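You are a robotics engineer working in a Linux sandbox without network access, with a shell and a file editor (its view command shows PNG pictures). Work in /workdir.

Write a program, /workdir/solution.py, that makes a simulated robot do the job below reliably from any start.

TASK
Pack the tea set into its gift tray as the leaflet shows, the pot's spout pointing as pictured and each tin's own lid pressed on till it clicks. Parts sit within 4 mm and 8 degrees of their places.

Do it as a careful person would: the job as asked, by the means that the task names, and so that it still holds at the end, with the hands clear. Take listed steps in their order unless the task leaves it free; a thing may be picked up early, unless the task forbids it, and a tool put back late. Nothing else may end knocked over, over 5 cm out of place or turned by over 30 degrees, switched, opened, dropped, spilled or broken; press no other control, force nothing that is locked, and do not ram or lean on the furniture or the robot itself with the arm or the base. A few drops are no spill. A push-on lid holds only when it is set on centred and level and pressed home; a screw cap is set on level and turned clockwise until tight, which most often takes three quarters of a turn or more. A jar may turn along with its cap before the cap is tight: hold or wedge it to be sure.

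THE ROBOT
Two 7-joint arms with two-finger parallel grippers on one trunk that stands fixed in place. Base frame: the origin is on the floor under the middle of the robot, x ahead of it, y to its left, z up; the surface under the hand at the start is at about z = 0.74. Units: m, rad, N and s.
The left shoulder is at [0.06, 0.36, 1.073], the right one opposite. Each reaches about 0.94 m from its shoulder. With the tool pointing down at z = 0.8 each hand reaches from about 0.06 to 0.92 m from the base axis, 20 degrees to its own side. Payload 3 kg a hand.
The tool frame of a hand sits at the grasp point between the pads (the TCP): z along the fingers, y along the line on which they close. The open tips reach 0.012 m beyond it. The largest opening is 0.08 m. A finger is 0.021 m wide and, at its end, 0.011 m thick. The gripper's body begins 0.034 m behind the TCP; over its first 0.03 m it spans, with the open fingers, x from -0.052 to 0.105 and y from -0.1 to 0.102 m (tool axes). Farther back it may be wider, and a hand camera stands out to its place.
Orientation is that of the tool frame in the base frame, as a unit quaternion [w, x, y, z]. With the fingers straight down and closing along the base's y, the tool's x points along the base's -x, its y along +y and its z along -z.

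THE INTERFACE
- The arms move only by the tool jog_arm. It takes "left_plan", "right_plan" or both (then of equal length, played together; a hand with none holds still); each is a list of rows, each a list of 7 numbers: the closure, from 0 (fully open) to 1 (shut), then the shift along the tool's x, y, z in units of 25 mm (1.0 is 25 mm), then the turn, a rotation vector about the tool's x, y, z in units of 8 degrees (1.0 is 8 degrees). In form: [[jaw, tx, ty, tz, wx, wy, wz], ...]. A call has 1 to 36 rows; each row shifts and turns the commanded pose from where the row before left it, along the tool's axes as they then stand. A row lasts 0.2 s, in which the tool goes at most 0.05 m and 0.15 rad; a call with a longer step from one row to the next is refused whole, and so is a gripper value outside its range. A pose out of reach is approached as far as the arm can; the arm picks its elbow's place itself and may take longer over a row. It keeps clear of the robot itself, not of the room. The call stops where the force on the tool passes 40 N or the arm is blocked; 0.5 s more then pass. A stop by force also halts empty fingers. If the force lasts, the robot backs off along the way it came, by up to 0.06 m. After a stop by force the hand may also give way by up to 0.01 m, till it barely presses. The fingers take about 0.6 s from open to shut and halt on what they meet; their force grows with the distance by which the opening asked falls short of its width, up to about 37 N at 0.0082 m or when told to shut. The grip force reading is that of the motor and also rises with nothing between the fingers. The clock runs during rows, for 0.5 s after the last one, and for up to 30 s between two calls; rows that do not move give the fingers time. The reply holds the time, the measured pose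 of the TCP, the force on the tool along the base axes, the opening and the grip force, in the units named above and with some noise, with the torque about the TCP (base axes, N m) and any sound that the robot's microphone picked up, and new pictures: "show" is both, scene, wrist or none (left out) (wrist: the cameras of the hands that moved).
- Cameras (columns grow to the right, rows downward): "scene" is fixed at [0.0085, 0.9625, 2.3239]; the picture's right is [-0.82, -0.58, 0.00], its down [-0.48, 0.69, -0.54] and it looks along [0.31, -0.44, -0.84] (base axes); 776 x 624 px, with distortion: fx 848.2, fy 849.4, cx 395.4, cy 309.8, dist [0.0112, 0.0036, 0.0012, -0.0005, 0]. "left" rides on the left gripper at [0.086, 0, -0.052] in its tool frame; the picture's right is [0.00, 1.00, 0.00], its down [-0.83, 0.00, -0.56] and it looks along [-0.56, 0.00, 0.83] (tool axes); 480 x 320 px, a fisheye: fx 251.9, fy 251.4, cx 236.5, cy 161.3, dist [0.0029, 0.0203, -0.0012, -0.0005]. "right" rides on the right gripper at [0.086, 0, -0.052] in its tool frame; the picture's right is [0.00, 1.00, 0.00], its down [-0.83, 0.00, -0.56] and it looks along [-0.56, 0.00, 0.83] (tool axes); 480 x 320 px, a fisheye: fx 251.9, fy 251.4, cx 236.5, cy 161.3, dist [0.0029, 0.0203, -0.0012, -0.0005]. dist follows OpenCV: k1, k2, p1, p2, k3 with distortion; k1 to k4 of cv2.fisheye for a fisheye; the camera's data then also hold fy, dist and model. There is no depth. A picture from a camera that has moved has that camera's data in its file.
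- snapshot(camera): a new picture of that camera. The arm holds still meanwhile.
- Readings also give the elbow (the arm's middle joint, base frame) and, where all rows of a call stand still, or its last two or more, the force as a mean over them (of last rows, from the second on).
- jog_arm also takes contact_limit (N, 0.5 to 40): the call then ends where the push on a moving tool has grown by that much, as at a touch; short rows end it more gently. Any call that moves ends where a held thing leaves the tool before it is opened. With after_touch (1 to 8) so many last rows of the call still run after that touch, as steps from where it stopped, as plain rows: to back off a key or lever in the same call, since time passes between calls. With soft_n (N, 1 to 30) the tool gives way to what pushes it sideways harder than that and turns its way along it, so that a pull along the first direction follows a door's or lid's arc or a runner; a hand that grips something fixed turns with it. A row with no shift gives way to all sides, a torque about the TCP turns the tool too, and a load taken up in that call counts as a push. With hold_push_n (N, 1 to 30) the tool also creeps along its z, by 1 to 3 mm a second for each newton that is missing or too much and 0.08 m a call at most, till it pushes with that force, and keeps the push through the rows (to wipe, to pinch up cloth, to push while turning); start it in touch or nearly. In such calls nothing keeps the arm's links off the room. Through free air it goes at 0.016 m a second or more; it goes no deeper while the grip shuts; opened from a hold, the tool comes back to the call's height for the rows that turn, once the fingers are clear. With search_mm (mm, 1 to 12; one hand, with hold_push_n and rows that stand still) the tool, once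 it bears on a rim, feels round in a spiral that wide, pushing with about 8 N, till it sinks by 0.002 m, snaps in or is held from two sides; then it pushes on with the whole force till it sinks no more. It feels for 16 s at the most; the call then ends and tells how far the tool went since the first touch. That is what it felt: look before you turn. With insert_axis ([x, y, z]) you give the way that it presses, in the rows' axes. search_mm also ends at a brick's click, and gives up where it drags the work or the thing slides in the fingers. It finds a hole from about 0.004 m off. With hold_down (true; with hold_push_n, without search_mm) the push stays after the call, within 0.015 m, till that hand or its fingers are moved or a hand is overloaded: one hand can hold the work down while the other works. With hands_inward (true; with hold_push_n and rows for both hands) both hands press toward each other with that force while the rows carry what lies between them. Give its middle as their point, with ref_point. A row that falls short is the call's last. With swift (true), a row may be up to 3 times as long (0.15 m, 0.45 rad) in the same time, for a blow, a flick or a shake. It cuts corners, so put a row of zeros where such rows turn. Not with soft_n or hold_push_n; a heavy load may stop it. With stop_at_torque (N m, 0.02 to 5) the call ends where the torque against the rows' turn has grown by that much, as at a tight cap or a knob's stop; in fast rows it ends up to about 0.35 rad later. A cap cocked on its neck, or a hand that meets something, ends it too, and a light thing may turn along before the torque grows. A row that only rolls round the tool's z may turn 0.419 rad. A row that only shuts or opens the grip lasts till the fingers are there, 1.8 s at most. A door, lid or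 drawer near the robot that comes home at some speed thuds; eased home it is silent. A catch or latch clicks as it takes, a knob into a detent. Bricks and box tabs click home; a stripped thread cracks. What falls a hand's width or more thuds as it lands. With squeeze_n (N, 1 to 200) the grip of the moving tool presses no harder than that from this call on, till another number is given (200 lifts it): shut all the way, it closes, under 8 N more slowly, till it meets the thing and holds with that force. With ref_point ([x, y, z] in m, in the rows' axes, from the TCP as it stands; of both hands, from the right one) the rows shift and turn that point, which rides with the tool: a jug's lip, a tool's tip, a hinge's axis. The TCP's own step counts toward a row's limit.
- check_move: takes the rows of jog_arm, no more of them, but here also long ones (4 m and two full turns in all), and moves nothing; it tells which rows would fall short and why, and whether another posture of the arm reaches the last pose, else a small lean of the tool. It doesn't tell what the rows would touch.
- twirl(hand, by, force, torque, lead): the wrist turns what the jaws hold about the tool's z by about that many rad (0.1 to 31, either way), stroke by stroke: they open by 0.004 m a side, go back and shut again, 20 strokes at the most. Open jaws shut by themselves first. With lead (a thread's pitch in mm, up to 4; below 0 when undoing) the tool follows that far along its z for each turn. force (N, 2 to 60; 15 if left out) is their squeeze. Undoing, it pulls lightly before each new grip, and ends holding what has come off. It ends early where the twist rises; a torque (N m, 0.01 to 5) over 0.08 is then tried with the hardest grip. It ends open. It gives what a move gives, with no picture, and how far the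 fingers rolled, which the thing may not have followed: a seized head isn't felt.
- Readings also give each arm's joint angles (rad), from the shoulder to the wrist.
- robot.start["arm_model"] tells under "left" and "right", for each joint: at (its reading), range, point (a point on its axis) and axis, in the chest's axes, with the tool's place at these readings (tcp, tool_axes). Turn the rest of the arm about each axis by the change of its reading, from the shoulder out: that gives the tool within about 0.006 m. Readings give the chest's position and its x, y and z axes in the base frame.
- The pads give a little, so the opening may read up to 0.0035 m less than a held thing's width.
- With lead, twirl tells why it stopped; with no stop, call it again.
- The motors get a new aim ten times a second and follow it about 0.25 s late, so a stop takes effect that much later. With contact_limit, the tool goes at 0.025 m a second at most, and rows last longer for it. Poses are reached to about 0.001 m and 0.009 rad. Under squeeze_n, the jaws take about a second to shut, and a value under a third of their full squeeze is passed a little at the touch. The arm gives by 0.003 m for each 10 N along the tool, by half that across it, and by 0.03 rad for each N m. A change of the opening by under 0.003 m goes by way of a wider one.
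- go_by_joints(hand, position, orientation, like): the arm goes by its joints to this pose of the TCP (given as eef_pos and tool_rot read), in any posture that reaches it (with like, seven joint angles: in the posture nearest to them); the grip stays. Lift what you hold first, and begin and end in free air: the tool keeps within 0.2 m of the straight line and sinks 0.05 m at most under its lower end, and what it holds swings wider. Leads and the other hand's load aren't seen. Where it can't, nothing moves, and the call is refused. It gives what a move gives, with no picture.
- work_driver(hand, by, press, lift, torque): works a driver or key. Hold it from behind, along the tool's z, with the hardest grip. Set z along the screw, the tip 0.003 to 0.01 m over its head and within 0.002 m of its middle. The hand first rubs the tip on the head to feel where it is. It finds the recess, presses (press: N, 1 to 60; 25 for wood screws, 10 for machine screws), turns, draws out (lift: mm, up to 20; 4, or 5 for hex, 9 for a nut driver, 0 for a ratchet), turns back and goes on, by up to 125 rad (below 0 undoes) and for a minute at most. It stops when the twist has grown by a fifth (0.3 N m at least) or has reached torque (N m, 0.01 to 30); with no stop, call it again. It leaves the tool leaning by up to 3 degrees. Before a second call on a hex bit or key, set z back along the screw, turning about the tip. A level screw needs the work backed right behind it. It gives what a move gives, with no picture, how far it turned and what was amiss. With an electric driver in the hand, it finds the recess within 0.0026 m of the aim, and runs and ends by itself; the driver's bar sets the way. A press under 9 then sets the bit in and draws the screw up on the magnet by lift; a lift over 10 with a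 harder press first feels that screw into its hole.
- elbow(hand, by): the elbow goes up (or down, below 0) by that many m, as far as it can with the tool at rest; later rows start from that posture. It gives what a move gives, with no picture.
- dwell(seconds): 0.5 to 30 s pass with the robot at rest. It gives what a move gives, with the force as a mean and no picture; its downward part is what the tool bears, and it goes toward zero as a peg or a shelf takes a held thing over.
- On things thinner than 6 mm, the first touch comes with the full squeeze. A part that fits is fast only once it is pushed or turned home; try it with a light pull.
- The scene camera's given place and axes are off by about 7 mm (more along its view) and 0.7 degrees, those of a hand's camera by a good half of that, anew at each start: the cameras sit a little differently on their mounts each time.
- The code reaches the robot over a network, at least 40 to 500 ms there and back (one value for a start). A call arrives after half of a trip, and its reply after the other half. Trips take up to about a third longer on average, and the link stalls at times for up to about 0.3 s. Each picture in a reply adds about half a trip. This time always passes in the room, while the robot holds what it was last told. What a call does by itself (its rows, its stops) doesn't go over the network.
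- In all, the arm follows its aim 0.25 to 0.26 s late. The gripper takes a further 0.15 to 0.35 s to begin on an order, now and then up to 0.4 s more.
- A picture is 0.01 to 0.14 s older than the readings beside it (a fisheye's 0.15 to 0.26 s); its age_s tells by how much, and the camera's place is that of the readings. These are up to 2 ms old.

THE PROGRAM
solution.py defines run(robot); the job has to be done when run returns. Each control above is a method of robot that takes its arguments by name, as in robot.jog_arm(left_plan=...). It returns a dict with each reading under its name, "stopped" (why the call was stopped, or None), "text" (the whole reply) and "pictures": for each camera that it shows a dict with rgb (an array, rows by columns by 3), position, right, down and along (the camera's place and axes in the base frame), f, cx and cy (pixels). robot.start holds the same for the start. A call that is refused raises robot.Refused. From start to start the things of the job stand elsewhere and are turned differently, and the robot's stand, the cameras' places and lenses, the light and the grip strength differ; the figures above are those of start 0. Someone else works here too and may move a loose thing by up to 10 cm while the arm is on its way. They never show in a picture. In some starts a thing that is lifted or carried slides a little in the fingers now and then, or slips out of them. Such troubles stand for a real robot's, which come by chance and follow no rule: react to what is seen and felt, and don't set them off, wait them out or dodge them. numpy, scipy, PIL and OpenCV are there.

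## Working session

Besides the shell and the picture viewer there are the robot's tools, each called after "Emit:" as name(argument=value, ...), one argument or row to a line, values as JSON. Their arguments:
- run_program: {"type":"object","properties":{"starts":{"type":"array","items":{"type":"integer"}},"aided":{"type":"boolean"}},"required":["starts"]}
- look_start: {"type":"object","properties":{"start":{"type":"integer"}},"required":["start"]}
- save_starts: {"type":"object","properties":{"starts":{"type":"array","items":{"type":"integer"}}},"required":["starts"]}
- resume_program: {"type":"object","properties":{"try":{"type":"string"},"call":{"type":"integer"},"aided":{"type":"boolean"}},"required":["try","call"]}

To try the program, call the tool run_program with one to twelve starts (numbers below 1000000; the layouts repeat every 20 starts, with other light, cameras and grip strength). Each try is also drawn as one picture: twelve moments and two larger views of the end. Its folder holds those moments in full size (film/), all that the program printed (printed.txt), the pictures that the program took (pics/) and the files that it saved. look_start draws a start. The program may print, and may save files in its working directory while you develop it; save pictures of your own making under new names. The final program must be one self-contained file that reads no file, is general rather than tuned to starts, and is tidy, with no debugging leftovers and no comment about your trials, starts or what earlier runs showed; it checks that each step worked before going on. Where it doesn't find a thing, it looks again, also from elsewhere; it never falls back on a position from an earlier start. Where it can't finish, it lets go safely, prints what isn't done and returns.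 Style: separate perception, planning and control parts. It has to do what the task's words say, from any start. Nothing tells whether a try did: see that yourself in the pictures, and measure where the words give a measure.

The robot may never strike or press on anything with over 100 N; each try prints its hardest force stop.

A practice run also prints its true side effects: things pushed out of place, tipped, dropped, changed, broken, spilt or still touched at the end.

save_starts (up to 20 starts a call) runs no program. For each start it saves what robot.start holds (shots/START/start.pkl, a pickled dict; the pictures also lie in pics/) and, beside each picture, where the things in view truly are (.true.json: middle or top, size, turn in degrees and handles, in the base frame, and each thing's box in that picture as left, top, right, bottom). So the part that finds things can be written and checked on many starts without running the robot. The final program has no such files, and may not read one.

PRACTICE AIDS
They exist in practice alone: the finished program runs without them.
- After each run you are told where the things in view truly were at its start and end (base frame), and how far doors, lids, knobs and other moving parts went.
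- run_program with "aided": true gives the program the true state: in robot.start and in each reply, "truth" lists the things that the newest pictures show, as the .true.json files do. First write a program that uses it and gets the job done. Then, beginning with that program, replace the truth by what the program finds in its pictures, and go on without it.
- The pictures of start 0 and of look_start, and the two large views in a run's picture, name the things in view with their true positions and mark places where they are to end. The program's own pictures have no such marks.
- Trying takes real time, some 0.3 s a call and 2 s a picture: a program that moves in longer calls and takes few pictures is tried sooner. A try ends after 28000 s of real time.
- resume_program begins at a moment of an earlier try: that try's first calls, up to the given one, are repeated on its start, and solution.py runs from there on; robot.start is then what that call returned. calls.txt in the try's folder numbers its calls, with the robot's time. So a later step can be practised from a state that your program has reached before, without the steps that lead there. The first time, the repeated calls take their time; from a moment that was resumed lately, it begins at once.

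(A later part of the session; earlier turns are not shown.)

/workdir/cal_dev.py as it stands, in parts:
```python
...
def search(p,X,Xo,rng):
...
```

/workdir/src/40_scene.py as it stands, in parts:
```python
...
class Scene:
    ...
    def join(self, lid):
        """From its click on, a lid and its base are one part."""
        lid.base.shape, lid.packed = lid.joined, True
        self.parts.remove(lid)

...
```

Emit:
run_program(
  starts=[600,603,604,607,611,613,615,617,618,619],
  aided=true,
)

```text
start 600: the program ran to its end; ended at 1402 s after 706 calls; force stops 0; side effects: none; picture: runs/018_start600/film.png
truly, at the start (base frame, m): green tasting cup middle [0.704, 0.416, 0.769], turned -173.0 degrees; white tasting cup middle [0.407, 0.551, 0.769], turned -54.0 degrees; blue tasting cup middle [0.661, 0.514, 0.769], turned -26.0 degrees; blue tasting cup middle [0.502, 0.552, 0.769], turned 169.0 degrees; white tasting cup middle [0.446, 0.452, 0.769], turned 158.0 degrees; green tasting cup middle [0.529, 0.406, 0.769], turned 155.0 degrees; small clay pot middle [0.396, -0.211, 0.774], turned 50.0 degrees; small clay pot lid middle [0.709, 0.204, 0.764], turned -6.0 degrees; cream sharing jug middle [0.749, 0.534, 0.766], turned -127.0 degrees; small red tin middle [0.753, -0.212, 0.759], turned 91.0 degrees; small green tin middle [0.694, -0.114, 0.774], turned 150.0 degrees; small black tin middle [0.543, -0.283, 0.762], turned -68.0 degrees; bamboo leaf scoop middle [0.688, 0.111, 0.759], turned -91.0 degrees; clay tortoise middle [0.516, 0.484, 0.768], turned 176.0 degrees; red tin lid middle [0.675, -0.036, 0.759], turned -147.0 degrees; green tin lid middle [0.64, -0.194, 0.759], turned 29.0 degrees
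truly, at the end (base frame, m): green tasting cup middle [0.425, 0.009, 0.776], turned -173.0 degrees; white tasting cup middle [0.425, 0.242, 0.776], turned -54.0 degrees; blue tasting cup middle [0.426, 0.183, 0.776], turned -33.0 degrees; blue tasting cup middle [0.426, 0.126, 0.776], turned 169.0 degrees; white tasting cup middle [0.425, 0.067, 0.776], turned 156.0 degrees; green tasting cup middle [0.425, 0.3, 0.776], turned 156.0 degrees; small clay pot middle [0.551, 0.272, 0.781], turned -89.0 degrees; small clay pot lid middle [0.552, 0.271, 0.808], turned -5.0 degrees; cream sharing jug middle [0.56, 0.178, 0.785], turned -87.0 degrees; small red tin middle [0.56, 0.112, 0.781], turned -92.0 degrees; small green tin middle [0.56, 0.062, 0.781], turned 91.0 degrees; small black tin middle [0.56, 0.01, 0.781], turned -89.0 degrees; bamboo leaf scoop middle [0.492, 0.057, 0.772], turned -90.0 degrees; clay tortoise middle [0.489, 0.166, 0.775], turned -89.0 degrees; red tin lid middle [0.56, 0.112, 0.802], turned -147.0 degrees; green tin lid middle [0.56, 0.062, 0.802], turned 30.0 degrees
Setback: the part has left the fingers
Setback: the part has left the fingers
Setback: the tortoise may no longer be where it was
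The tea set is packed.
1724 end: cpu 135 s, 157 views

start 603: the program ran to its end; ended at 882 s after 534 calls; force stops 0; side effects: none; picture: runs/018_start603/film.png
truly, at the start (base frame, m): green tasting cup middle [0.397, 0.287, 0.769], turned -99.0 degrees; white tasting cup middle [0.269, 0.444, 0.769], turned -132.0 degrees; blue tasting cup middle [0.53, 0.333, 0.769], turned 130.0 degrees; blue tasting cup middle [0.445, 0.373, 0.769], turned 179.0 degrees; white tasting cup middle [0.315, 0.333, 0.769], turned -90.0 degrees; green tasting cup middle [0.513, 0.41, 0.769], turned -90.0 degrees; small clay pot middle [0.341, -0.385, 0.766], turned 31.0 degrees; small clay pot lid middle [0.576, -0.125, 0.764], turned -74.0 degrees; cream sharing jug middle [0.608, 0.386, 0.778], turned -159.0 degrees; small red tin middle [0.559, -0.028, 0.774], turned 97.0 degrees; small green tin middle [0.492, -0.379, 0.762], turned -146.0 degrees; small black tin middle [0.348, -0.257, 0.774], turned -81.0 degrees; bamboo leaf scoop middle [0.579, 0.083, 0.759], turned 44.0 degrees; clay tortoise middle [0.594, 0.238, 0.768], turned 171.0 degrees; red tin lid middle [0.571, -0.283, 0.759], turned 8.0 degrees; green tin lid middle [0.585, -0.207, 0.759], turned -53.0 degrees
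truly, at the end (base frame, m): green tasting cup middle [0.325, -0.09, 0.776], turned -100.0 degrees; white tasting cup middle [0.326, -0.033, 0.776], turned 125.0 degrees; blue tasting cup middle [0.324, 0.084, 0.776], turned 130.0 degrees; blue tasting cup middle [0.325, 0.026, 0.776], turned 179.0 degrees; white tasting cup middle [0.325, 0.142, 0.776], turned -139.0 degrees; green tasting cup middle [0.325, 0.2, 0.776], turned -90.0 degrees; small clay pot middle [0.45, 0.171, 0.781], turned -90.0 degrees; small clay pot lid middle [0.45, 0.172, 0.808], turned -74.0 degrees; cream sharing jug middle [0.459, 0.077, 0.785], turned -91.0 degrees; small red tin middle [0.459, 0.013, 0.781], turned 91.0 degrees; small green tin middle [0.459, -0.039, 0.781], turned -91.0 degrees; small black tin middle [0.46, -0.09, 0.781], turned -89.0 degrees; bamboo leaf scoop middle [0.39, -0.043, 0.772], turned 90.0 degrees; clay tortoise middle [0.387, 0.068, 0.775], turned -90.0 degrees; red tin lid middle [0.459, 0.013, 0.802], turned 8.0 degrees; green tin lid middle [0.459, -0.039, 0.802], turned -52.0 degrees
The tea set is packed.
1246 end: cpu 85 s, 123 views

start 604: the program ran to its end; ended at 877 s after 536 calls; force stops 0; side effects: none; picture: runs/018_start604/film.png
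truly, at the start (base frame, m): green tasting cup middle [0.599, 0.493, 0.769], turned -35.0 degrees; white tasting cup middle [0.424, 0.593, 0.769], turned -176.0 degrees; blue tasting cup middle [0.729, 0.425, 0.769], turned -175.0 degrees; blue tasting cup middle [0.512, 0.56, 0.769], turned 57.0 degrees; white tasting cup middle [0.519, 0.441, 0.769], turned 66.0 degrees; green tasting cup middle [0.685, 0.584, 0.769], turned 155.0 degrees; small clay pot middle [0.522, -0.144, 0.774], turned 0.0 degrees; small clay pot lid middle [0.759, 0.075, 0.764], turned -42.0 degrees; cream sharing jug middle [0.761, 0.526, 0.778], turned -145.0 degrees; small red tin middle [0.526, -0.225, 0.762], turned 92.0 degrees; small green tin middle [0.748, 0.005, 0.774], turned 101.0 degrees; small black tin middle [0.609, -0.082, 0.774], turned -104.0 degrees; bamboo leaf scoop middle [0.717, 0.213, 0.759], turned -99.0 degrees; clay tortoise middle [0.746, 0.341, 0.768], turned -69.0 degrees; red tin lid middle [0.687, -0.24, 0.747], turned -143.0 degrees; green tin lid middle [0.618, -0.239, 0.747], turned -88.0 degrees
truly, at the end (base frame, m): green tasting cup middle [0.476, 0.35, 0.776], turned -35.0 degrees; white tasting cup middle [0.475, 0.118, 0.776], turned -176.0 degrees; blue tasting cup middle [0.475, 0.177, 0.776], turned -175.0 degrees; blue tasting cup middle [0.476, 0.236, 0.776], turned 58.0 degrees; white tasting cup middle [0.476, 0.291, 0.776], turned 65.0 degrees; green tasting cup middle [0.476, 0.06, 0.776], turned 154.0 degrees; small clay pot middle [0.601, 0.321, 0.781], turned -91.0 degrees; small clay pot lid middle [0.601, 0.321, 0.808], turned -41.0 degrees; cream sharing jug middle [0.61, 0.227, 0.785], turned -91.0 degrees; small red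 tin middle [0.61, 0.164, 0.781], turned 89.0 degrees; small green tin middle [0.61, 0.112, 0.781], turned 89.0 degrees; small black tin middle [0.61, 0.06, 0.781], turned -91.0 degrees; bamboo leaf scoop middle [0.538, 0.106, 0.772], turned -90.0 degrees; clay tortoise middle [0.538, 0.217, 0.775], turned -89.0 degrees; red tin lid middle [0.61, 0.164, 0.802], turned -142.0 degrees; green tin lid middle [0.61, 0.112, 0.802], turned -87.0 degrees
The tea set is packed.
1221 end: cpu 89 s, 125 views

start 607: the program ran to its end; ended at 1470 s after 737 calls; force stops 0; side effects: none; picture: runs/018_start607/film.png
truly, at the start (base frame, m): green tasting cup middle [0.447, 0.333, 0.769], turned -90.0 degrees; white tasting cup middle [0.336, 0.455, 0.769], turned 140.0 degrees; blue tasting cup middle [0.663, 0.45, 0.769], turned 169.0 degrees; blue tasting cup middle [0.607, 0.318, 0.769], turned -16.0 degrees; white tasting cup middle [0.323, 0.284, 0.769], turned 176.0 degrees; green tasting cup middle [0.483, 0.403, 0.769], turned -149.0 degrees; small clay pot middle [0.414, -0.319, 0.774], turned -53.0 degrees; small clay pot lid middle [0.644, -0.102, 0.764], turned -10.0 degrees; cream sharing jug middle [0.554, 0.406, 0.778], turned 88.0 degrees; small red tin middle [0.504, -0.244, 0.774], turned 79.0 degrees; small green tin middle [0.685, -0.3, 0.762], turned 82.0 degrees; small black tin middle [0.632, -0.386, 0.762], turned -45.0 degrees; bamboo leaf scoop middle [0.605, 0.095, 0.759], turned 101.0 degrees; clay tortoise middle [0.332, 0.369, 0.768], turned -30.0 degrees; red tin lid middle [0.609, -0.283, 0.759], turned -88.0 degrees; green tin lid middle [0.438, -0.197, 0.759], turned -90.0 degrees
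truly, at the end (base frame, m): green tasting cup middle [0.377, 0.2, 0.776], turned -90.0 degrees; white tasting cup middle [0.375, -0.033, 0.776], turned 70.0 degrees; blue tasting cup middle [0.376, 0.026, 0.776], turned 118.0 degrees; blue tasting cup middle [0.375, 0.083, 0.776], turned -17.0 degrees; white tasting cup middle [0.376, 0.143, 0.776], turned 136.0 degrees; small clay pot middle [0.501, 0.17, 0.781], turned -90.0 degrees; small clay pot lid middle [0.499, 0.169, 0.808], turned -10.0 degrees; cream sharing jug middle [0.508, 0.077, 0.785], turned -89.0 degrees; small red tin middle [0.51, 0.013, 0.781], turned 88.0 degrees; small green tin middle [0.508, -0.04, 0.781], turned 91.0 degrees; small black tin middle [0.51, -0.09, 0.781], turned -88.0 degrees; bamboo leaf scoop middle [0.441, -0.044, 0.772], turned 90.0 degrees; clay tortoise middle [0.438, 0.067, 0.775], turned -89.0 degrees; red tin lid middle [0.51, 0.013, 0.802], turned -87.0 degrees; green tin lid middle [0.508, -0.04, 0.802], turned -90.0 degrees; black tin lid middle [0.51, -0.09, 0.802], turned 85.0 degrees
Setback: the scoop may no longer be where it was
Setback: things have been moved
Setback: the fingers did not close on the scoop as they should
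The tea set is packed.
1769 end: cpu 119 s, 177 views

start 611: the program ran to its end; ended at 1065 s after 648 calls; force stops 0; side effects: none; picture: runs/018_start611/film.png
truly, at the start (base frame, m): green tasting cup middle [0.544, 0.446, 0.769], turned -101.0 degrees; white tasting cup middle [0.397, 0.407, 0.769], turned 8.0 degrees; blue tasting cup middle [0.385, 0.54, 0.769], turned 131.0 degrees; blue tasting cup middle [0.317, 0.448, 0.769], turned -148.0 degrees; white tasting cup middle [0.291, 0.552, 0.769], turned 129.0 degrees; green tasting cup middle [0.462, 0.543, 0.769], turned 4.0 degrees; small clay pot middle [0.315, -0.135, 0.774], turned -65.0 degrees; small clay pot lid middle [0.56, 0.076, 0.764], turned 176.0 degrees; cream sharing jug middle [0.55, 0.544, 0.778], turned 6.0 degrees; small red tin middle [0.553, -0.051, 0.774], turned -55.0 degrees; small green tin middle [0.583, -0.131, 0.774], turned -5.0 degrees; small black tin middle [0.452, -0.087, 0.774], turned 60.0 degrees; bamboo leaf scoop middle [0.59, 0.218, 0.759], turned -83.0 degrees; clay tortoise middle [0.634, 0.463, 0.762], turned 127.0 degrees; red tin lid middle [0.628, -0.195, 0.754], turned 110.0 degrees; green tin lid middle [0.359, -0.263, 0.755], turned 4.0 degrees
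truly, at the end (base frame, m): green tasting cup middle [0.325, 0.3, 0.776], turned -101.0 degrees; white tasting cup middle [0.325, 0.242, 0.776], turned -42.0 degrees; blue tasting cup middle [0.325, 0.125, 0.776], turned 131.0 degrees; blue tasting cup middle [0.326, 0.184, 0.776], turned 132.0 degrees; white tasting cup middle [0.324, 0.069, 0.776], turned 40.0 degrees; small clay pot middle [0.451, 0.271, 0.781], turned -89.0 degrees; small clay pot lid middle [0.452, 0.27, 0.808], turned 176.0 degrees; cream sharing jug middle [0.46, 0.176, 0.785], turned -90.0 degrees; small red tin middle [0.459, 0.114, 0.781], turned -90.0 degrees; small green tin middle [0.459, 0.062, 0.781], turned -91.0 degrees; small black tin middle [0.459, 0.009, 0.781], turned 88.0 degrees; bamboo leaf scoop middle [0.389, 0.057, 0.772], turned -90.0 degrees; clay tortoise middle [0.389, 0.167, 0.775], turned -91.0 degrees; red tin lid middle [0.459, 0.114, 0.802], turned -137.0 degrees; green tin lid middle [0.459, 0.062, 0.802], turned -15.0 degrees; black tin lid middle [0.459, 0.009, 0.802], turned 29.0 degrees
Setback: the part has left the fingers
The tea set is packed.
1466 end: cpu 108 s, 146 views

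start 613: the program ran to its end; ended at 1191 s after 689 calls; force stops 0; side effects: none; picture: runs/018_start613/film.png
truly, at the start (base frame, m): green tasting cup middle [0.447, 0.441, 0.769], turned 22.0 degrees; white tasting cup middle [0.358, 0.601, 0.769], turned -4.0 degrees; blue tasting cup middle [0.708, 0.568, 0.757], turned -113.0 degrees; blue tasting cup middle [0.525, 0.572, 0.769], turned -21.0 degrees; white tasting cup middle [0.431, 0.587, 0.769], turned -62.0 degrees; green tasting cup middle [0.599, 0.493, 0.769], turned 76.0 degrees; small clay pot middle [0.446, -0.034, 0.774], turned -178.0 degrees; small clay pot lid middle [0.686, 0.23, 0.754], turned 92.0 degrees; cream sharing jug middle [0.614, 0.605, 0.778], turned -75.0 degrees; small red tin middle [0.599, 0.09, 0.774], turned 177.0 degrees; small green tin middle [0.698, -0.191, 0.759], turned -165.0 degrees; small black tin middle [0.64, -0.196, 0.774], turned -166.0 degrees; bamboo leaf scoop middle [0.595, 0.233, 0.759], turned 92.0 degrees; clay tortoise middle [0.61, 0.385, 0.768], turned -76.0 degrees; red tin lid middle [0.509, -0.166, 0.759], turned -135.0 degrees; green tin lid middle [0.416, -0.214, 0.755], turned -143.0 degrees
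truly, at the end (base frame, m): green tasting cup middle [0.375, 0.06, 0.776], turned 21.0 degrees; white tasting cup middle [0.374, 0.118, 0.776], turned -4.0 degrees; blue tasting cup middle [0.376, 0.177, 0.776], turned -113.0 degrees; blue tasting cup middle [0.376, 0.234, 0.776], turned -22.0 degrees; white tasting cup middle [0.376, 0.291, 0.776], turned -62.0 degrees; green tasting cup middle [0.375, 0.349, 0.776], turned 76.0 degrees; small clay pot middle [0.502, 0.319, 0.781], turned -90.0 degrees; small clay pot lid middle [0.502, 0.318, 0.808], turned 91.0 degrees; cream sharing jug middle [0.51, 0.227, 0.785], turned -89.0 degrees; small red tin middle [0.508, 0.163, 0.781], turned 90.0 degrees; small green tin middle [0.509, 0.112, 0.781], turned 90.0 degrees; small black tin middle [0.508, 0.06, 0.781], turned -92.0 degrees; bamboo leaf scoop middle [0.44, 0.106, 0.772], turned 90.0 degrees; clay tortoise middle [0.438, 0.217, 0.775], turned -89.0 degrees; red tin lid middle [0.508, 0.163, 0.802], turned -136.0 degrees; green tin lid middle [0.509, 0.112, 0.802], turned -119.0 degrees
Setback: things have been moved
The tea set is packed.
1582 end: cpu 99 s, 167 views

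start 615: the program ran to its end; ended at 1141 s after 598 calls; force stops 0; side effects: none; picture: runs/018_start615/film.png
truly, at the start (base frame, m): green tasting cup middle [0.717, 0.424, 0.769], turned -139.0 degrees; white tasting cup middle [0.437, 0.407, 0.769], turned 40.0 degrees; blue tasting cup middle [0.629, 0.333, 0.769], turned -90.0 degrees; blue tasting cup middle [0.587, 0.451, 0.769], turned -49.0 degrees; white tasting cup middle [0.435, 0.32, 0.769], turned -145.0 degrees; green tasting cup middle [0.539, 0.339, 0.769], turned 43.0 degrees; small clay pot middle [0.426, -0.319, 0.774], turned 112.0 degrees; small clay pot lid middle [0.513, -0.214, 0.764], turned -108.0 degrees; cream sharing jug middle [0.707, 0.192, 0.778], turned -179.0 degrees; small red tin middle [0.533, -0.35, 0.774], turned -99.0 degrees; small green tin middle [0.884, -0.418, 0.759], turned -41.0 degrees; small black tin middle [0.61, -0.173, 0.774], turned 22.0 degrees; bamboo leaf scoop middle [0.749, 0.039, 0.759], turned -89.0 degrees; clay tortoise middle [0.706, 0.296, 0.768], turned -150.0 degrees; red tin lid middle [0.446, -0.186, 0.759], turned 2.0 degrees; green tin lid middle [0.594, -0.386, 0.747], turned -163.0 degrees
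truly, at the end (base frame, m): green tasting cup middle [0.476, -0.091, 0.776], turned -140.0 degrees; white tasting cup middle [0.476, -0.032, 0.776], turned 41.0 degrees; blue tasting cup middle [0.474, 0.083, 0.776], turned -90.0 degrees; blue tasting cup middle [0.475, 0.026, 0.776], turned -49.0 degrees; white tasting cup middle [0.476, 0.142, 0.776], turned -145.0 degrees; green tasting cup middle [0.475, 0.201, 0.776], turned 43.0 degrees; small clay pot middle [0.6, 0.171, 0.781], turned -90.0 degrees; small clay pot lid middle [0.601, 0.172, 0.808], turned -108.0 degrees; cream sharing jug middle [0.609, 0.077, 0.785], turned -91.0 degrees; small red tin middle [0.61, 0.012, 0.781], turned -88.0 degrees; small green tin middle [0.61, -0.038, 0.781], turned -89.0 degrees; small black tin middle [0.61, -0.091, 0.781], turned 91.0 degrees; bamboo leaf scoop middle [0.541, -0.044, 0.772], turned -90.0 degrees; clay tortoise middle [0.539, 0.068, 0.775], turned -91.0 degrees; red tin lid middle [0.61, 0.012, 0.802], turned 2.0 degrees; green tin lid middle [0.61, -0.038, 0.802], turned -165.0 degrees
The tea set is packed.
1464 end: cpu 98 s, 135 views

start 617: the program ran to its end; ended at 1031 s after 592 calls; force stops 0; side effects: none; picture: runs/018_start617/film.png
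truly, at the start (base frame, m): green tasting cup middle [0.497, 0.533, 0.769], turned -90.0 degrees; white tasting cup middle [0.391, 0.621, 0.769], turned -68.0 degrees; blue tasting cup middle [0.615, 0.49, 0.769], turned 70.0 degrees; blue tasting cup middle [0.508, 0.617, 0.769], turned -116.0 degrees; white tasting cup middle [0.405, 0.507, 0.769], turned -144.0 degrees; green tasting cup middle [0.579, 0.615, 0.769], turned -90.0 degrees; small clay pot middle [0.391, -0.102, 0.774], turned -60.0 degrees; small clay pot lid middle [0.622, -0.171, 0.755], turned -9.0 degrees; cream sharing jug middle [0.637, 0.587, 0.778], turned -91.0 degrees; small red tin middle [0.685, -0.198, 0.759], turned -2.0 degrees; small green tin middle [0.495, -0.011, 0.774], turned -179.0 degrees; small black tin middle [0.425, 0.019, 0.774], turned -11.0 degrees; bamboo leaf scoop middle [0.656, 0.291, 0.759], turned 65.0 degrees; clay tortoise middle [0.664, 0.654, 0.768], turned 0.0 degrees; red tin lid middle [0.49, -0.144, 0.759], turned -95.0 degrees; green tin lid middle [0.708, -0.096, 0.759], turned -107.0 degrees
truly, at the end (base frame, m): green tasting cup middle [0.425, 0.4, 0.776], turned -90.0 degrees; white tasting cup middle [0.425, 0.168, 0.776], turned -67.0 degrees; blue tasting cup middle [0.424, 0.284, 0.776], turned 71.0 degrees; blue tasting cup middle [0.424, 0.226, 0.776], turned -116.0 degrees; white tasting cup middle [0.425, 0.341, 0.776], turned -144.0 degrees; green tasting cup middle [0.424, 0.109, 0.776], turned -93.0 degrees; small clay pot middle [0.55, 0.369, 0.781], turned -90.0 degrees; small clay pot lid middle [0.55, 0.37, 0.808], turned -8.0 degrees; cream sharing jug middle [0.56, 0.277, 0.785], turned -90.0 degrees; small red tin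 middle [0.558, 0.213, 0.781], turned -90.0 degrees; small green tin middle [0.56, 0.16, 0.781], turned -89.0 degrees; small black tin middle [0.558, 0.109, 0.781], turned -94.0 degrees; bamboo leaf scoop middle [0.489, 0.156, 0.772], turned 90.0 degrees; clay tortoise middle [0.487, 0.266, 0.775], turned -90.0 degrees; red tin lid middle [0.558, 0.213, 0.802], turned -94.0 degrees; green tin lid middle [0.56, 0.16, 0.802], turned -107.0 degrees
Setback: the red tin is turned otherwise than it seemed
The tea set is packed.
1396 end: cpu 100 s, 135 views

start 618: the program ran to its end; ended at 1246 s after 777 calls; force stops 0; side effects: none; picture: runs/018_start618/film.png
truly, at the start (base frame, m): green tasting cup middle [0.587, 0.499, 0.769], turned 129.0 degrees; white tasting cup middle [0.305, 0.555, 0.769], turned -134.0 degrees; blue tasting cup middle [0.455, 0.468, 0.769], turned 158.0 degrees; blue tasting cup middle [0.599, 0.409, 0.769], turned 93.0 degrees; white tasting cup middle [0.315, 0.483, 0.769], turned -90.0 degrees; green tasting cup middle [0.658, 0.572, 0.757], turned -11.0 degrees; small clay pot middle [0.354, -0.061, 0.774], turned -15.0 degrees; small clay pot lid middle [0.611, -0.028, 0.764], turned 77.0 degrees; cream sharing jug middle [0.523, 0.567, 0.778], turned 180.0 degrees; small red tin middle [0.49, -0.069, 0.774], turned -64.0 degrees; small green tin middle [0.579, 0.106, 0.774], turned -81.0 degrees; small black tin middle [0.582, 0.036, 0.774], turned 177.0 degrees; bamboo leaf scoop middle [0.571, 0.231, 0.759], turned -96.0 degrees; clay tortoise middle [0.631, 0.216, 0.762], turned -2.0 degrees; red tin lid middle [0.298, -0.166, 0.759], turned 156.0 degrees; green tin lid middle [0.477, -0.2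, 0.759], turned -6.0 degrees
truly, at the end (base frame, m): green tasting cup middle [0.325, 0.351, 0.776], turned 130.0 degrees; white tasting cup middle [0.326, 0.118, 0.776], turned 148.0 degrees; blue tasting cup middle [0.325, 0.234, 0.776], turned 129.0 degrees; blue tasting cup middle [0.325, 0.176, 0.776], turned 94.0 degrees; white tasting cup middle [0.325, 0.292, 0.776], turned 160.0 degrees; green tasting cup middle [0.325, 0.061, 0.776], turned -16.0 degrees; small clay pot middle [0.451, 0.32, 0.781], turned -88.0 degrees; small clay pot lid middle [0.452, 0.32, 0.808], turned 78.0 degrees; cream sharing jug middle [0.458, 0.226, 0.785], turned -91.0 degrees; small red tin middle [0.458, 0.164, 0.781], turned -92.0 degrees; small green tin middle [0.458, 0.111, 0.781], turned -90.0 degrees; small black tin middle [0.459, 0.06, 0.781], turned 90.0 degrees; bamboo leaf scoop middle [0.389, 0.107, 0.772], turned -90.0 degrees; clay tortoise middle [0.388, 0.217, 0.775], turned -90.0 degrees; red tin lid middle [0.458, 0.164, 0.802], turned 153.0 degrees; green tin lid middle [0.458, 0.111, 0.802], turned -27.0 degrees
Setback: the cup 6 (green) may no longer be where it was
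The tea set is packed.
1683 end: cpu 141 s, 186 views

start 619: the program ran to its end; ended at 1156 s after 665 calls; force stops 0; side effects: none; picture: runs/018_start619/film.png
truly, at the start (base frame, m): green tasting cup middle [0.571, 0.515, 0.769], turned -44.0 degrees; white tasting cup middle [0.376, 0.639, 0.769], turned -54.0 degrees; blue tasting cup middle [0.681, 0.537, 0.769], turned 161.0 degrees; blue tasting cup middle [0.489, 0.644, 0.769], turned -156.0 degrees; white tasting cup middle [0.384, 0.506, 0.769], turned -54.0 degrees; green tasting cup middle [0.625, 0.636, 0.769], turned 66.0 degrees; small clay pot middle [0.387, -0.098, 0.774], turned 35.0 degrees; small clay pot lid middle [0.653, -0.104, 0.764], turned -68.0 degrees; cream sharing jug middle [0.701, 0.613, 0.778], turned -145.0 degrees; small red tin middle [0.757, -0.116, 0.759], turned -65.0 degrees; small green tin middle [0.685, -0.211, 0.759], turned -7.0 degrees; small black tin middle [0.628, -0.022, 0.774], turned -135.0 degrees; bamboo leaf scoop middle [0.686, 0.235, 0.759], turned 81.0 degrees; clay tortoise middle [0.645, 0.338, 0.768], turned 24.0 degrees; red tin lid middle [0.421, -0.012, 0.759], turned 81.0 degrees; green tin lid middle [0.48, -0.077, 0.759], turned -168.0 degrees
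truly, at the end (base frame, m): green tasting cup middle [0.427, 0.4, 0.776], turned -43.0 degrees; white tasting cup middle [0.424, 0.168, 0.776], turned -53.0 degrees; blue tasting cup middle [0.425, 0.284, 0.776], turned 162.0 degrees; blue tasting cup middle [0.424, 0.227, 0.776], turned -159.0 degrees; white tasting cup middle [0.425, 0.342, 0.776], turned -54.0 degrees; green tasting cup middle [0.424, 0.11, 0.776], turned 66.0 degrees; small clay pot middle [0.551, 0.37, 0.781], turned -89.0 degrees; small clay pot lid middle [0.551, 0.372, 0.808], turned -81.0 degrees; cream sharing jug middle [0.56, 0.277, 0.785], turned -89.0 degrees; small red tin middle [0.56, 0.212, 0.781], turned 91.0 degrees; small green tin middle [0.56, 0.16, 0.781], turned 89.0 degrees; small black tin middle [0.559, 0.11, 0.781], turned -89.0 degrees; bamboo leaf scoop middle [0.489, 0.157, 0.772], turned 90.0 degrees; clay tortoise middle [0.488, 0.268, 0.775], turned -90.0 degrees; red tin lid middle [0.56, 0.212, 0.802], turned 82.0 degrees; green tin lid middle [0.56, 0.16, 0.802], turned -167.0 degrees
Setback: the lid of the pot may no longer be where it was
Setback: things have been moved
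Setback: the red tin is turned otherwise than it seemed
The tea set is packed.
1511 end: cpu 120 s, 148 views
```

```bash
cd /workdir; cat final.py; python final.py 018 2>&1 | cut -c1-260; grep -n -B12 -A22 "SETBACK" runs/018_start607/dev.txt | cut -c1-200 | head -120
```

```text
"""true end places of a run's parts in the tray frame (tray fitted to the parts themselves)"""
from rl import *
import sys,json
def last_truth(r):
    out={}
    for d in r.L['views']:
        tt=d['truth'] or []
        if len(tt)>=10: out=tt
    return out
for d in sorted(glob.glob('runs/%s*'%sys.argv[1])):
    r=Run(d[5:]); tray=r.L['end']['tray']; seen={}
    for v in r.L['views'][-7:]:
        for t in v['truth'] or []:
            m=apply(inverse(tray),np.array(t['centre']))
            c=[p for p in PARTS if tname(p)==t['name'] and p.base is None]
            if c:
                p=min(c,key=lambda p:np.linalg.norm(p.seat[:2,3]-m[:2]))
                if np.linalg.norm(p.seat[:2,3]-m[:2])<.02: seen[p]=t
    A=np.array([p.seat[:2,3] for p in seen if p.name!='scoop']); B=np.array([t['centre'][:2] for p,t in seen.items() if p.name!='scoop'])
    U,_,V=np.linalg.svd((B-B.mean(0)).T@(A-A.mean(0))); R=U@V; o=B.mean(0)-R@A.mean(0); yaw=heading_of(R[:,0])
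    print(d[-3:],'tray',mm(o),'%.1f'%yaw,'| est',mm(tray[:2,3]-o),' '.join('%s%s%s'%(short(p)[:5],mm(R.T@(t['centre'][:2]-o)-p.seat[:2,3]),'y%.0f'%wrapped(t['yaw']-yaw,p.shape.period) if p.shape.period else '') for p,t in seen.items() if 'cup' not in p.name))
600 tray (495.4,155.1) -89.7 | est (-0.8,0.3) pot(-2.0,0.2)y1 jug(-0.7,0.7)y3 redT(1.3,0.5)y-2 green(-0.6,0.3)y1 black(-0.5,0.0)y1 scoop(-0.9,1.2)y-0 torto(0.9,-0.3)y1
603 tray (394.7,55.2) -89.7 | est (0.9,-0.3) pot(-0.8,-0.2)y-0 jug(0.4,0.4)y-1 redT(0.5,0.2)y1 green(0.6,-0.0)y-1 black(-0.4,0.7)y1 scoop(-0.8,-0.2)y-0 torto(-0.9,-1.6)y-0
604 tray (545.5,205.6) -89.9 | est (-0.2,0.1) pot(-0.6,-0.3)y-1 jug(0.6,0.6)y-1 redT(-0.4,0.5)y-1 green(-0.3,0.4)y-1 black(-0.2,0.3)y-1 scoop(0.5,-2.7)y-0 torto(0.4,-1.5)y1
607 tray (445.2,54.9) -90.1 | est (-0.3,0.8) pot(-0.4,-0.3)y0 jug(-0.2,-1.2)y1 redT(-0.2,1.0)y-2 green(0.9,-1.0)y1 black(-1.0,1.0)y2 scoop(-0.1,0.9)y0 torto(-0.2,-1.2)y1
611 tray (395.0,155.2) -90.0 | est (-0.4,0.2) pot(-1.1,0.0)y1 jug(1.1,1.0)y-0 redT(-0.8,0.1)y-0 green(-0.7,0.1)y-1 black(0.3,0.0)y-2 scoop(-0.8,-1.0)y-0 torto(0.1,-0.0)y-1
613 tray (445.0,205.0) -90.1 | est (0.4,0.1) pot(0.6,0.7)y0 jug(-0.2,0.9)y1 redT(-0.2,-0.8)y0 green(-1.1,0.3)y0 black(-1.0,-0.6)y-2 scoop(0.0,0.2)y0 torto(-0.1,-1.1)y1
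615 tray (545.2,55.2) -89.7 | est (0.2,-0.4) pot(-0.9,-0.7)y-0 jug(0.4,-0.1)y-1 redT(1.4,0.7)y2 green(-0.5,0.5)y1 black(0.6,0.2)y1 scoop(0.1,0.3)y-0 torto(-1.0,-0.1)y-1
617 tray (494.4,254.6) -90.0 | est (1.0,0.6) pot(0.3,-0.4)y0 jug(-0.5,1.6)y0 redT(-0.4,-0.3)y0 green(0.6,1.7)y1 black(-0.3,-0.3)y-4 scoop(-0.4,-0.4)y0 torto(0.5,-1.4)y0
618 tray (394.7,205.3) -90.0 | est (2.9,-0.8) pot(-0.0,0.3)y2 jug(1.2,-0.7)y-1 redT(-0.8,-0.6)y-2 green(0.3,-0.6)y-0 black(-0.6,0.4)y-0 scoop(-0.7,-0.7)y-0 torto(0.2,-0.7)y-0
619 tray (495.0,255.1) -90.2 | est (1.3,-0.3) pot(-0.4,-0.4)y1 jug(-0.2,0.9)y1 redT(0.8,1.2)y1 green(0.9,1.4)y-1 black(-1.0,0.5)y1 scoop(-0.9,-0.7)y0 torto(-1.0,-1.1)y0
34- 539    track v70 True (0.1,-0.1,-0.0) yaw -90.4
35- 539    refit L-pot v70 0.55 moved (-0.9,0.4,4.0) tilt 5 err(0.0,0.8,3.2) tilt 5/0
36- 539    seated L-pot False (-0.4,-2.7,4.3) tilt 5.0 yaw -0.1
37- 539 == advance L-pot
38- 549    track v71 True (0.1,-0.0,-0.2) yaw -90.4
39- 551    review L-pot v71 0.53 moved (0.2,-0.2,-0.1) tilt 0 err(1.2,0.2,-0.8) tilt 0/0
40- 551    seated L-pot True (1.0,-0.9,0.5) tilt 0.0 yaw -0.2
41- 551 == advance jug
42- 565    review scoop v73 0.88 moved (0.3,0.6,-0.5) tilt 0 err(0.9,0.4,-1.2) tilt 0/0 yaw -1
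43- 566    move scoop left SPOT [ 0.61 -0.18] from [0.61 0.1 ] pitch 0>0 head -80>-90 w 26.0 gaps (7.0,7.0)
44- 570    TRUTH moved bamboo leaf scoop [0.605 0.095 0.759] [0.606, 0.181, 0.759]
45- 573    refit scoop v75 0.49 moved (0.0,0.0,-0.0) tilt 0 err(-0.1,-85.6,-1.2) tilt 0/0 yaw 0
46: 573    SETBACK Setback the scoop may no longer be where it was
47- 576 == advance jug
48- 596    review scoop v76 0.27 moved GONE  
49- 612    seated pot True (-0.6,-0.3,0.0) tilt 0.0 yaw -0.4
50- 612    review pot v78 0.65 moved (0.3,0.7,-0.0) tilt 0 err(0.4,0.9,-1.4) tilt 0/0 yaw -1
51- 612    seated L-pot True (0.4,-1.2,0.4) tilt 0.0 yaw -0.2
52- 612    review L-pot v78 0.41 moved (0.0,1.4,-0.0) tilt 0 err(1.2,1.6,-0.9) tilt 0/0
53: 613    SETBACK Setback things have been moved
54- 614 == advance jug
55- 629    review jug v80 0.79 moved (-0.4,0.2,-0.8) tilt 0 err(0.5,0.5,-0.7) tilt 0/0 yaw -2
56- 630    move jug left final from [0.55 0.41] pitch -0>0 head -24>160 w 47.1 gaps (7.0,7.0)
57- 641    refit jug v82 0.81 moved (-0.0,0.1,0.1) tilt 0 err(0.5,0.6,-0.6) tilt 0/0 yaw -2
58- 645    feel touched False miss (0.0,-0.3,-1.1) F [0.0, 0.8, -0.2]
59- 648    grip w 44.5 f 15.1
60- 670    held jug v83 0.60 moved (-0.3,-0.3,0.1) tilt 1 err(0.0,0.1,-0.1) tilt 1/0 yaw -1
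61- 670    track v83 True (-0.2,-0.4,0.3) yaw -90.3
62- 679    feel touched True miss (-0.1,0.3,8.3) F [0.0, 1.5, 0.2]
63- 685    track v84 True (0.2,-0.2,-0.0) yaw -90.3
64- 686    refit jug v84 0.54 moved (-1.1,-0.1,-0.3) tilt 0 err(-0.3,0.3,-0.5) tilt 0/0 yaw -2
65- 686    seated jug True (-0.3,-1.4,0.0) tilt 0.0 yaw -0.7
66- 686 == advance redT
67- 688    elbow left 0.18>0.07 [-0.5  0.8  1.1  2.2 -1.   0.8 -2.3] [-0.1  0.4  0.6  2.3 -0.4  0.6 -2.6]
68- 701    review redT v85 0.67 moved (0.7,0.8,-0.1) tilt 0 err(0.7,0.5,-0.3) tilt 0/0 yaw 0
69- 701    move redT left final from [ 0.5  -0.24] pitch -0>0 head -61>-50 w 37.2 gaps (7.0,7.0)
70- 709    refit redT v87 0.66 moved (-0.0,0.1,0.0) tilt 0 err(0.7,0.5,-0.3) tilt 0/0 yaw 1
71- 712    feel touched False miss (0.2,0.4,-1.7) F [-0.4, 1.0, 0.5]
72- 715    grip w 37.1 f 13.6
73- 727    held redT v88 0.73 moved (0.1,0.4,0.2) tilt 0 err(0.0,0.5,-0.9) tilt 0/0 yaw 1
74- 727    track v88 True (0.9,0.5,-0.2) yaw -90.3
75- 733    feel touched True miss (-0.2,0.1,8.7) F [-0.1, 1.1, -0.1]
--
152-1101    track v117 True (-0.3,-0.1,-0.1) yaw -90.0
153-1101    refit blackT v117 0.45 moved (-0.2,0.3,-0.0) tilt 0 err(-1.3,-0.2,2.3) tilt 0/0 yaw -1
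154-1101    seated blackT True (-1.1,0.3,0.0) tilt 0.0 yaw 0.9
155-1101 == advance scoop
156-1109    elbow left 0.11>0.05 [-0.1 -0.5 -0.7  2.4 -0.4  1.2 -0.1] [-0.5 -0.4 -0.4  2.4 -0.2  1.2 -0.3]
157-1122    review scoop v118 0.87 moved (-0.9,-0.6,0.1) tilt 0 err(0.3,0.9,-1.1) tilt 0/0 yaw -1
158-1124    move scoop left SPOT [ 0.47 -0.22] from [0.61 0.18] pitch -10>-10 head -81>-90 w 25.6 gaps (7.0,7.0)
159-1130    refit scoop v120 0.85 moved (-0.1,-0.1,0.0) tilt 0 err(0.3,0.8,-1.1) tilt 0/0 yaw -1
160-1133    feel touched False miss (0.7,0.1,1.4) F [0.2, -0.4, 0.1]
161-1138    TRUTH moved bamboo leaf scoop [0.606 0.181 0.759] [0.596, 0.18, 0.762]
162-1138    grip w 3.0 f 15.7
163-1140    TRUTH moved bamboo leaf scoop [0.596 0.18  0.762] [0.591, 0.179, 0.759]
164:1140    SETBACK Bumped the fingers did not close on the scoop as they should
165-1143 == look_around [0.61 0.18 0.77]
166-1153    seated pot True (-1.3,0.3,0.0) tilt 0.0 yaw -1.0
167-1153    review pot v121 0.64 moved (0.7,0.7,0.0) tilt 0 err(-0.4,0.6,-1.3) tilt 0/0 yaw -1
168-1155    seated L-pot True (0.4,-1.1,0.4) tilt 0.0 yaw -0.2
169-1155    review L-pot v121 0.38 moved (0.7,0.6,0.0) tilt 0 err(0.5,1.1,-0.7) tilt 0/0
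170-1156 == advance scoop
171-1177    review scoop v123 0.88 moved (-1.0,-0.3,0.5) tilt 0 err(0.3,0.2,-1.1) tilt 0/0 yaw 0
172-1180    move scoop right SPOT [ 0.44 -0.22] from [0.59 0.18] pitch 10>-10 head 99>90 w 25.6 gaps (5.0,7.0)
173-1188    refit scoop v125 0.82 moved (-0.1,0.1,0.0) tilt 0 err(0.2,0.3,-1.1) tilt 0/0 yaw 0
174-1190    feel touched False miss (-0.5,-2.0,-1.6) F [-1.0, 0.0, -0.5]
175-1191    grip w 25.4 f 13.0
176-1202    held scoop v126 0.69 moved (-0.2,-0.5,0.1) tilt 1 err(-0.7,-0.4,-0.7) tilt 1/1 yaw 0
177-1207    feel touched True miss (0.6,-0.2,20.0) F [0.5, 0.2, 0.9]
178-1211 == advance scoop
179-1220    untwist right [-2.7  1.   2.1  2.3 -0.8  1.5  0.3] [-1.  -0.4  0.   2.4  0.   1.1 -0.4]
180-1233    review scoop v127 0.83 moved (1.8,0.5,0.0) tilt 0 err(0.3,0.1,-1.1) tilt 0/0 yaw -0
181-1233    move scoop left final from [ 0.44 -0.22] pitch 0>0 head -90>-90 w 26.0 gaps (7.0,4.0)
182-1235    elbow left 0.13>0.03 [ 0.3  1.   0.8  1.6 -0.8  1.  -0.4] [ 0.8  0.7  0.2  1.6 -0.2  0.8 -0.7]
183-1239    refit scoop v129 0.76 moved (0.1,-0.2,0.0) tilt 0 err(0.4,-0.1,-1.1) tilt 0/0 yaw -0
184-1241    feel touched False miss (1.0,1.3,-0.4) F [-0.5, 0.1, -0.4]
185-1243    grip w 25.6 f 13.9
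186-1251    held scoop v130 0.63 moved (0.5,0.4,0.4) tilt 0 err(0.1,0.3,-0.6) tilt 0/1 yaw -1
```

```bash
cd /workdir; cat > a96.py <<'E'
import glob,re
for d in sorted(glob.glob('runs/01[4-8]_*')):
    try: L=open(d+'/dev.txt').read().split('\n')
    except: continue
    out=[]
    for i,l in enumerate(L):
        if ' move scoop' in l:
            s='F' if 'final' in l else 's'; s+=re.search(r'pitch (\S+)',l).group(1)
            for m in L[i+1:i+14]:
                if '==' in m: break
                if 'feel touched' in m: s+=' '+m.split('touched ')[1][0]+re.search(r'miss \(\S+,\S+,(\S+)\)',m).group(1)
                if 'grip w' in m: s+=' w'+m.split()[3]
                if 'SETBACK' in m: s+=' !!'+m.split('SETBACK')[1][:22]
                if 'seated scoop False' in m: s+=' NOTSEATED'
            out.append(s)
    print(d[5:8],d[-3:],' | '.join(out)[:170])
E
python a96.py; grep -h SETBACK runs/018*/dev.txt | cut -c1-120; grep -c CANNOT runs/018*/dev.txt
```

```text
014 220 F0>0 F0.3 w25.6 T8.2
014 221 F0>0 F-0.3 w25.6 T8.2
014 223 F0>0 F-0.4 w25.5 T8.7
014 224 s-0>0 F-0.8 w25.7 T19.5 | F0>0 F-0.8 w25.8 T8.2
014 225 F-0>0 F0.6 w25.9 T10.9 NOTSEATED
014 226 s-10>-10 F1.0 w25.8 T19.9 | F1>0 F-0.7 w25.3 T7.1
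014 227 s0>0 F-0.5 w25.8 T19.3 | F-0>0 F0.3 w25.7 T8.2
014 228 s30>30 F-0.1 w26.1 T20.0 | F0>0 F0.1 w25.3 T8.2
014 230 s-0>0 F0.1 w25.7 T19.5 | F0>0 F0.3 w25.2 T8.4
014 231 F0>0 F-0.6 w25.8 T10.2
014 234 s0>0 F-0.5 w25.6 T19.8 | F0>0 F0.4 w25.8 !! Slipped the part has  | F4>0 F0.9 w25.2 T7.3
014 236 s-10>-10 F0.0 w25.3 T20.1 | F0>0 F0.3 w25.2 T9.2
015 301 F0>0 F0.4 w25.6 T8.6
015 302 s0>0 F-0.7 w25.6 T20.3 | F0>0 F-0.6 w25.7 T8.6
015 309 s10>10 T-0.0 w25.8 T20.2 | F0>0 F0.7 w25.6 T8.4
015 310 s0>0 F-0.1 w25.4 T20.9 | F0>0 F0.3 w25.5 T8.6
015 311 F0>0 F0.6 w25.5 T8.2
015 312 s0>0 F0.0 w25.6 T21.7 | F0>0 F-0.3 w25.7 T8.0
015 313 s0>0 F0.0 w25.7 T20.1 | F0>0 F0.2 w25.5 T8.5
015 315 F0>0 F1.2 w25.7 T8.0
015 316 s-10>-10 F0.2 w25.9 T19.3 | F0>0 F0.1 w25.6 T10.8 NOTSEATED | F-3>0 F0.3 w25.4 T8.4
015 317 s-0>0 F0.3 w25.6 T20.5 | F0>0 F-0.5 w25.8 T8.0
015 318 s0>0 F-0.4 w25.8 T20.7 | F0>0 F-0.5 w25.6 T8.6
015 319 s-10>-10 F-0.9 w25.6 T20.3 | F0>0 F-0.1 w25.6 T8.3
016 400 F0>0 F-0.1 w25.5 T8.4
016 403 F-0>0 F0.5 w25.4 T8.0
016 407 s-0>0 F-0.1 w25.6 T19.8 | F-0>0 F0.1 w25.4 T8.0
016 409 s10>10 F1.5 w25.5 T20.1 | F0>0 F-1.0 w25.5 T8.3
016 410 s-0>0 F-0.2 w25.5 T20.1 | F0>0 F-0.5 w25.5 T8.2
016 411 s-2>0 F1.0 w25.4 T22.5 | F0>0 F1.5 w25.8 T9.2
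016 413 s0>0 F-0.0 w25.4 T20.4 | F0>0 F-0.2 w25.4 T8.6
016 416 s10>10 F1.4 w25.5 T20.8 | F0>0 F-0.0 w25.6 T11.0 NOTSEATED | F-3>0 F-0.9 w25.8 T11.9 NOTSEATED | F-3>0 F-1.5 w25.5 T12.6 T12.4 T12.3
016 417 s-0>0 F-1.2 w25.5 T21.6 | F0>0 F-0.8 w25.6 T8.8
016 418 s0>0 F0.3 w25.4 T23.1 | F0>0 F0.2 w25.2 T8.4
017 501 F0>0 F-1.2 w25.7 w0.0 !! Slipped test drop | s16>16 F0.4 !! Slipped the part has  | s-10>-10 F-1.0 w0.1 !! Bumped the fingers di | s10>10 F0.4 w0.0 !! Bumped the fingers 
017 504 s0>0 F0.4 w25.7 T20.4 | F0>0 F1.3 w25.6 w0.1 !! Slipped test drop | F3>0 F-1.8 w25.6 T9.3
017 505 F-0>0 F-0.0 w25.2 w0.2 !! Slipped test drop | s8>8 T5.5 !! Bumped the fingers me | s16>16 F0.2 w0.0 !! Bumped the fingers di | s-16>-16 T0.9 w0.1 !! Bumped the fingers di
017 506 s0>0 F-0.4 w25.3 T20.2 | F0>0 F0.0 w25.5 !! Slipped the part has  | F-0>0 F-0.3 w25.7 T8.4
017 508 s-30>-30 F-1.1 w25.7 T18.9 | F0>0 F0.2 w25.5 w0.0 !! Slipped test drop | F3>0 F-0.5 w25.6 T8.7
017 512 s0>0 F1.1 w25.9 T19.9 | F0>0 F0.1 w25.7 w0.0 !! Slipped test drop | F18>0 F0.1 w26.0 T9.0
017 514 s0>0 F0.0 w25.6 T20.0 | F0>0 F-0.6 w25.6 w0.1 !! Slipped test drop | s0>0 T1.8 w24.6 T16.8 | s0>0 T13.7 !! Bumped the fingers me | s-0>-0 T1.3 w24.4 T21.2 | s-0>-0 F-0.6 
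017 518 s-0>0 F-1.2 w25.6 T20.3 | F0>0 F-0.8 w25.6 T9.0 !! Bumped stopped in row | s0>1 F-0.1 w25.4 !! Slipped the part has 
018 600 s0>0 F-1.0 w25.3 T20.4 | F0>0 F0.9 w25.8 T8.6
018 603 F-0>0 F0.2 w25.5 T8.0
018 604 s0>0 F-0.7 w25.5 T20.4 | F0>0 F0.6 w25.5 T8.5
018 607 s0>0 !! Setback the scoop may | s-10>-10 F1.4 w3.0 !! Bumped the fingers di | s10>-10 F-1.6 w25.4 T20.0 | F0>0 F-0.4 w25.6 T7.9
018 611 F0>0 F-0.1 w25.5 T9.4
018 613 s0>0 F-0.4 w25.5 T22.4 | F0>0 F-0.7 w26.1 T8.6
018 615 s10>10 F-0.5 w25.5 T13.2 | F0>0 F-1.0 w25.5 T11.5 NOTSEATED | F-4>0 F0.0 w25.7 T8.0
018 617 s-20>-20 F-0.6 w25.5 T20.1 | F0>0 F-0.6 w25.6 T8.5
018 618 s-0>0 F-0.0 w25.6 T21.6 | F0>0 F-0.0 w25.7 T8.0
018 619 s-20>-20 F-0.6 w25.5 T20.6 | F0>0 F-0.7 w25.7 T8.3
 648    SETBACK Slipped the part has left the fingers
1130    SETBACK Slipped the part has left the fingers
1246    SETBACK Setback the tortoise may no longer be where it was
 573    SETBACK Setback the scoop may no longer be where it was
 613    SETBACK Setback things have been moved
1140    SETBACK Bumped the fingers did not close on the scoop as they should
 637    SETBACK Slipped the part has left the fingers
 852    SETBACK Setback things have been moved
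 541    SETBACK Setback the red tin is turned otherwise than it seemed
1595    SETBACK Setback the cup 6 (green) may no longer be where it was
 367    SETBACK Setback the lid of the pot may no longer be where it was
 395    SETBACK Setback things have been moved
 604    SETBACK Setback the red tin is turned otherwise than it seemed
runs/018_start600/dev.txt:0
runs/018_start603/dev.txt:0
runs/018_start604/dev.txt:0
runs/018_start607/dev.txt:0
runs/018_start611/dev.txt:0
runs/018_start613/dev.txt:0
runs/018_start615/dev.txt:0
runs/018_start617/dev.txt:0
runs/018_start618/dev.txt:0
runs/018_start619/dev.txt:0
```

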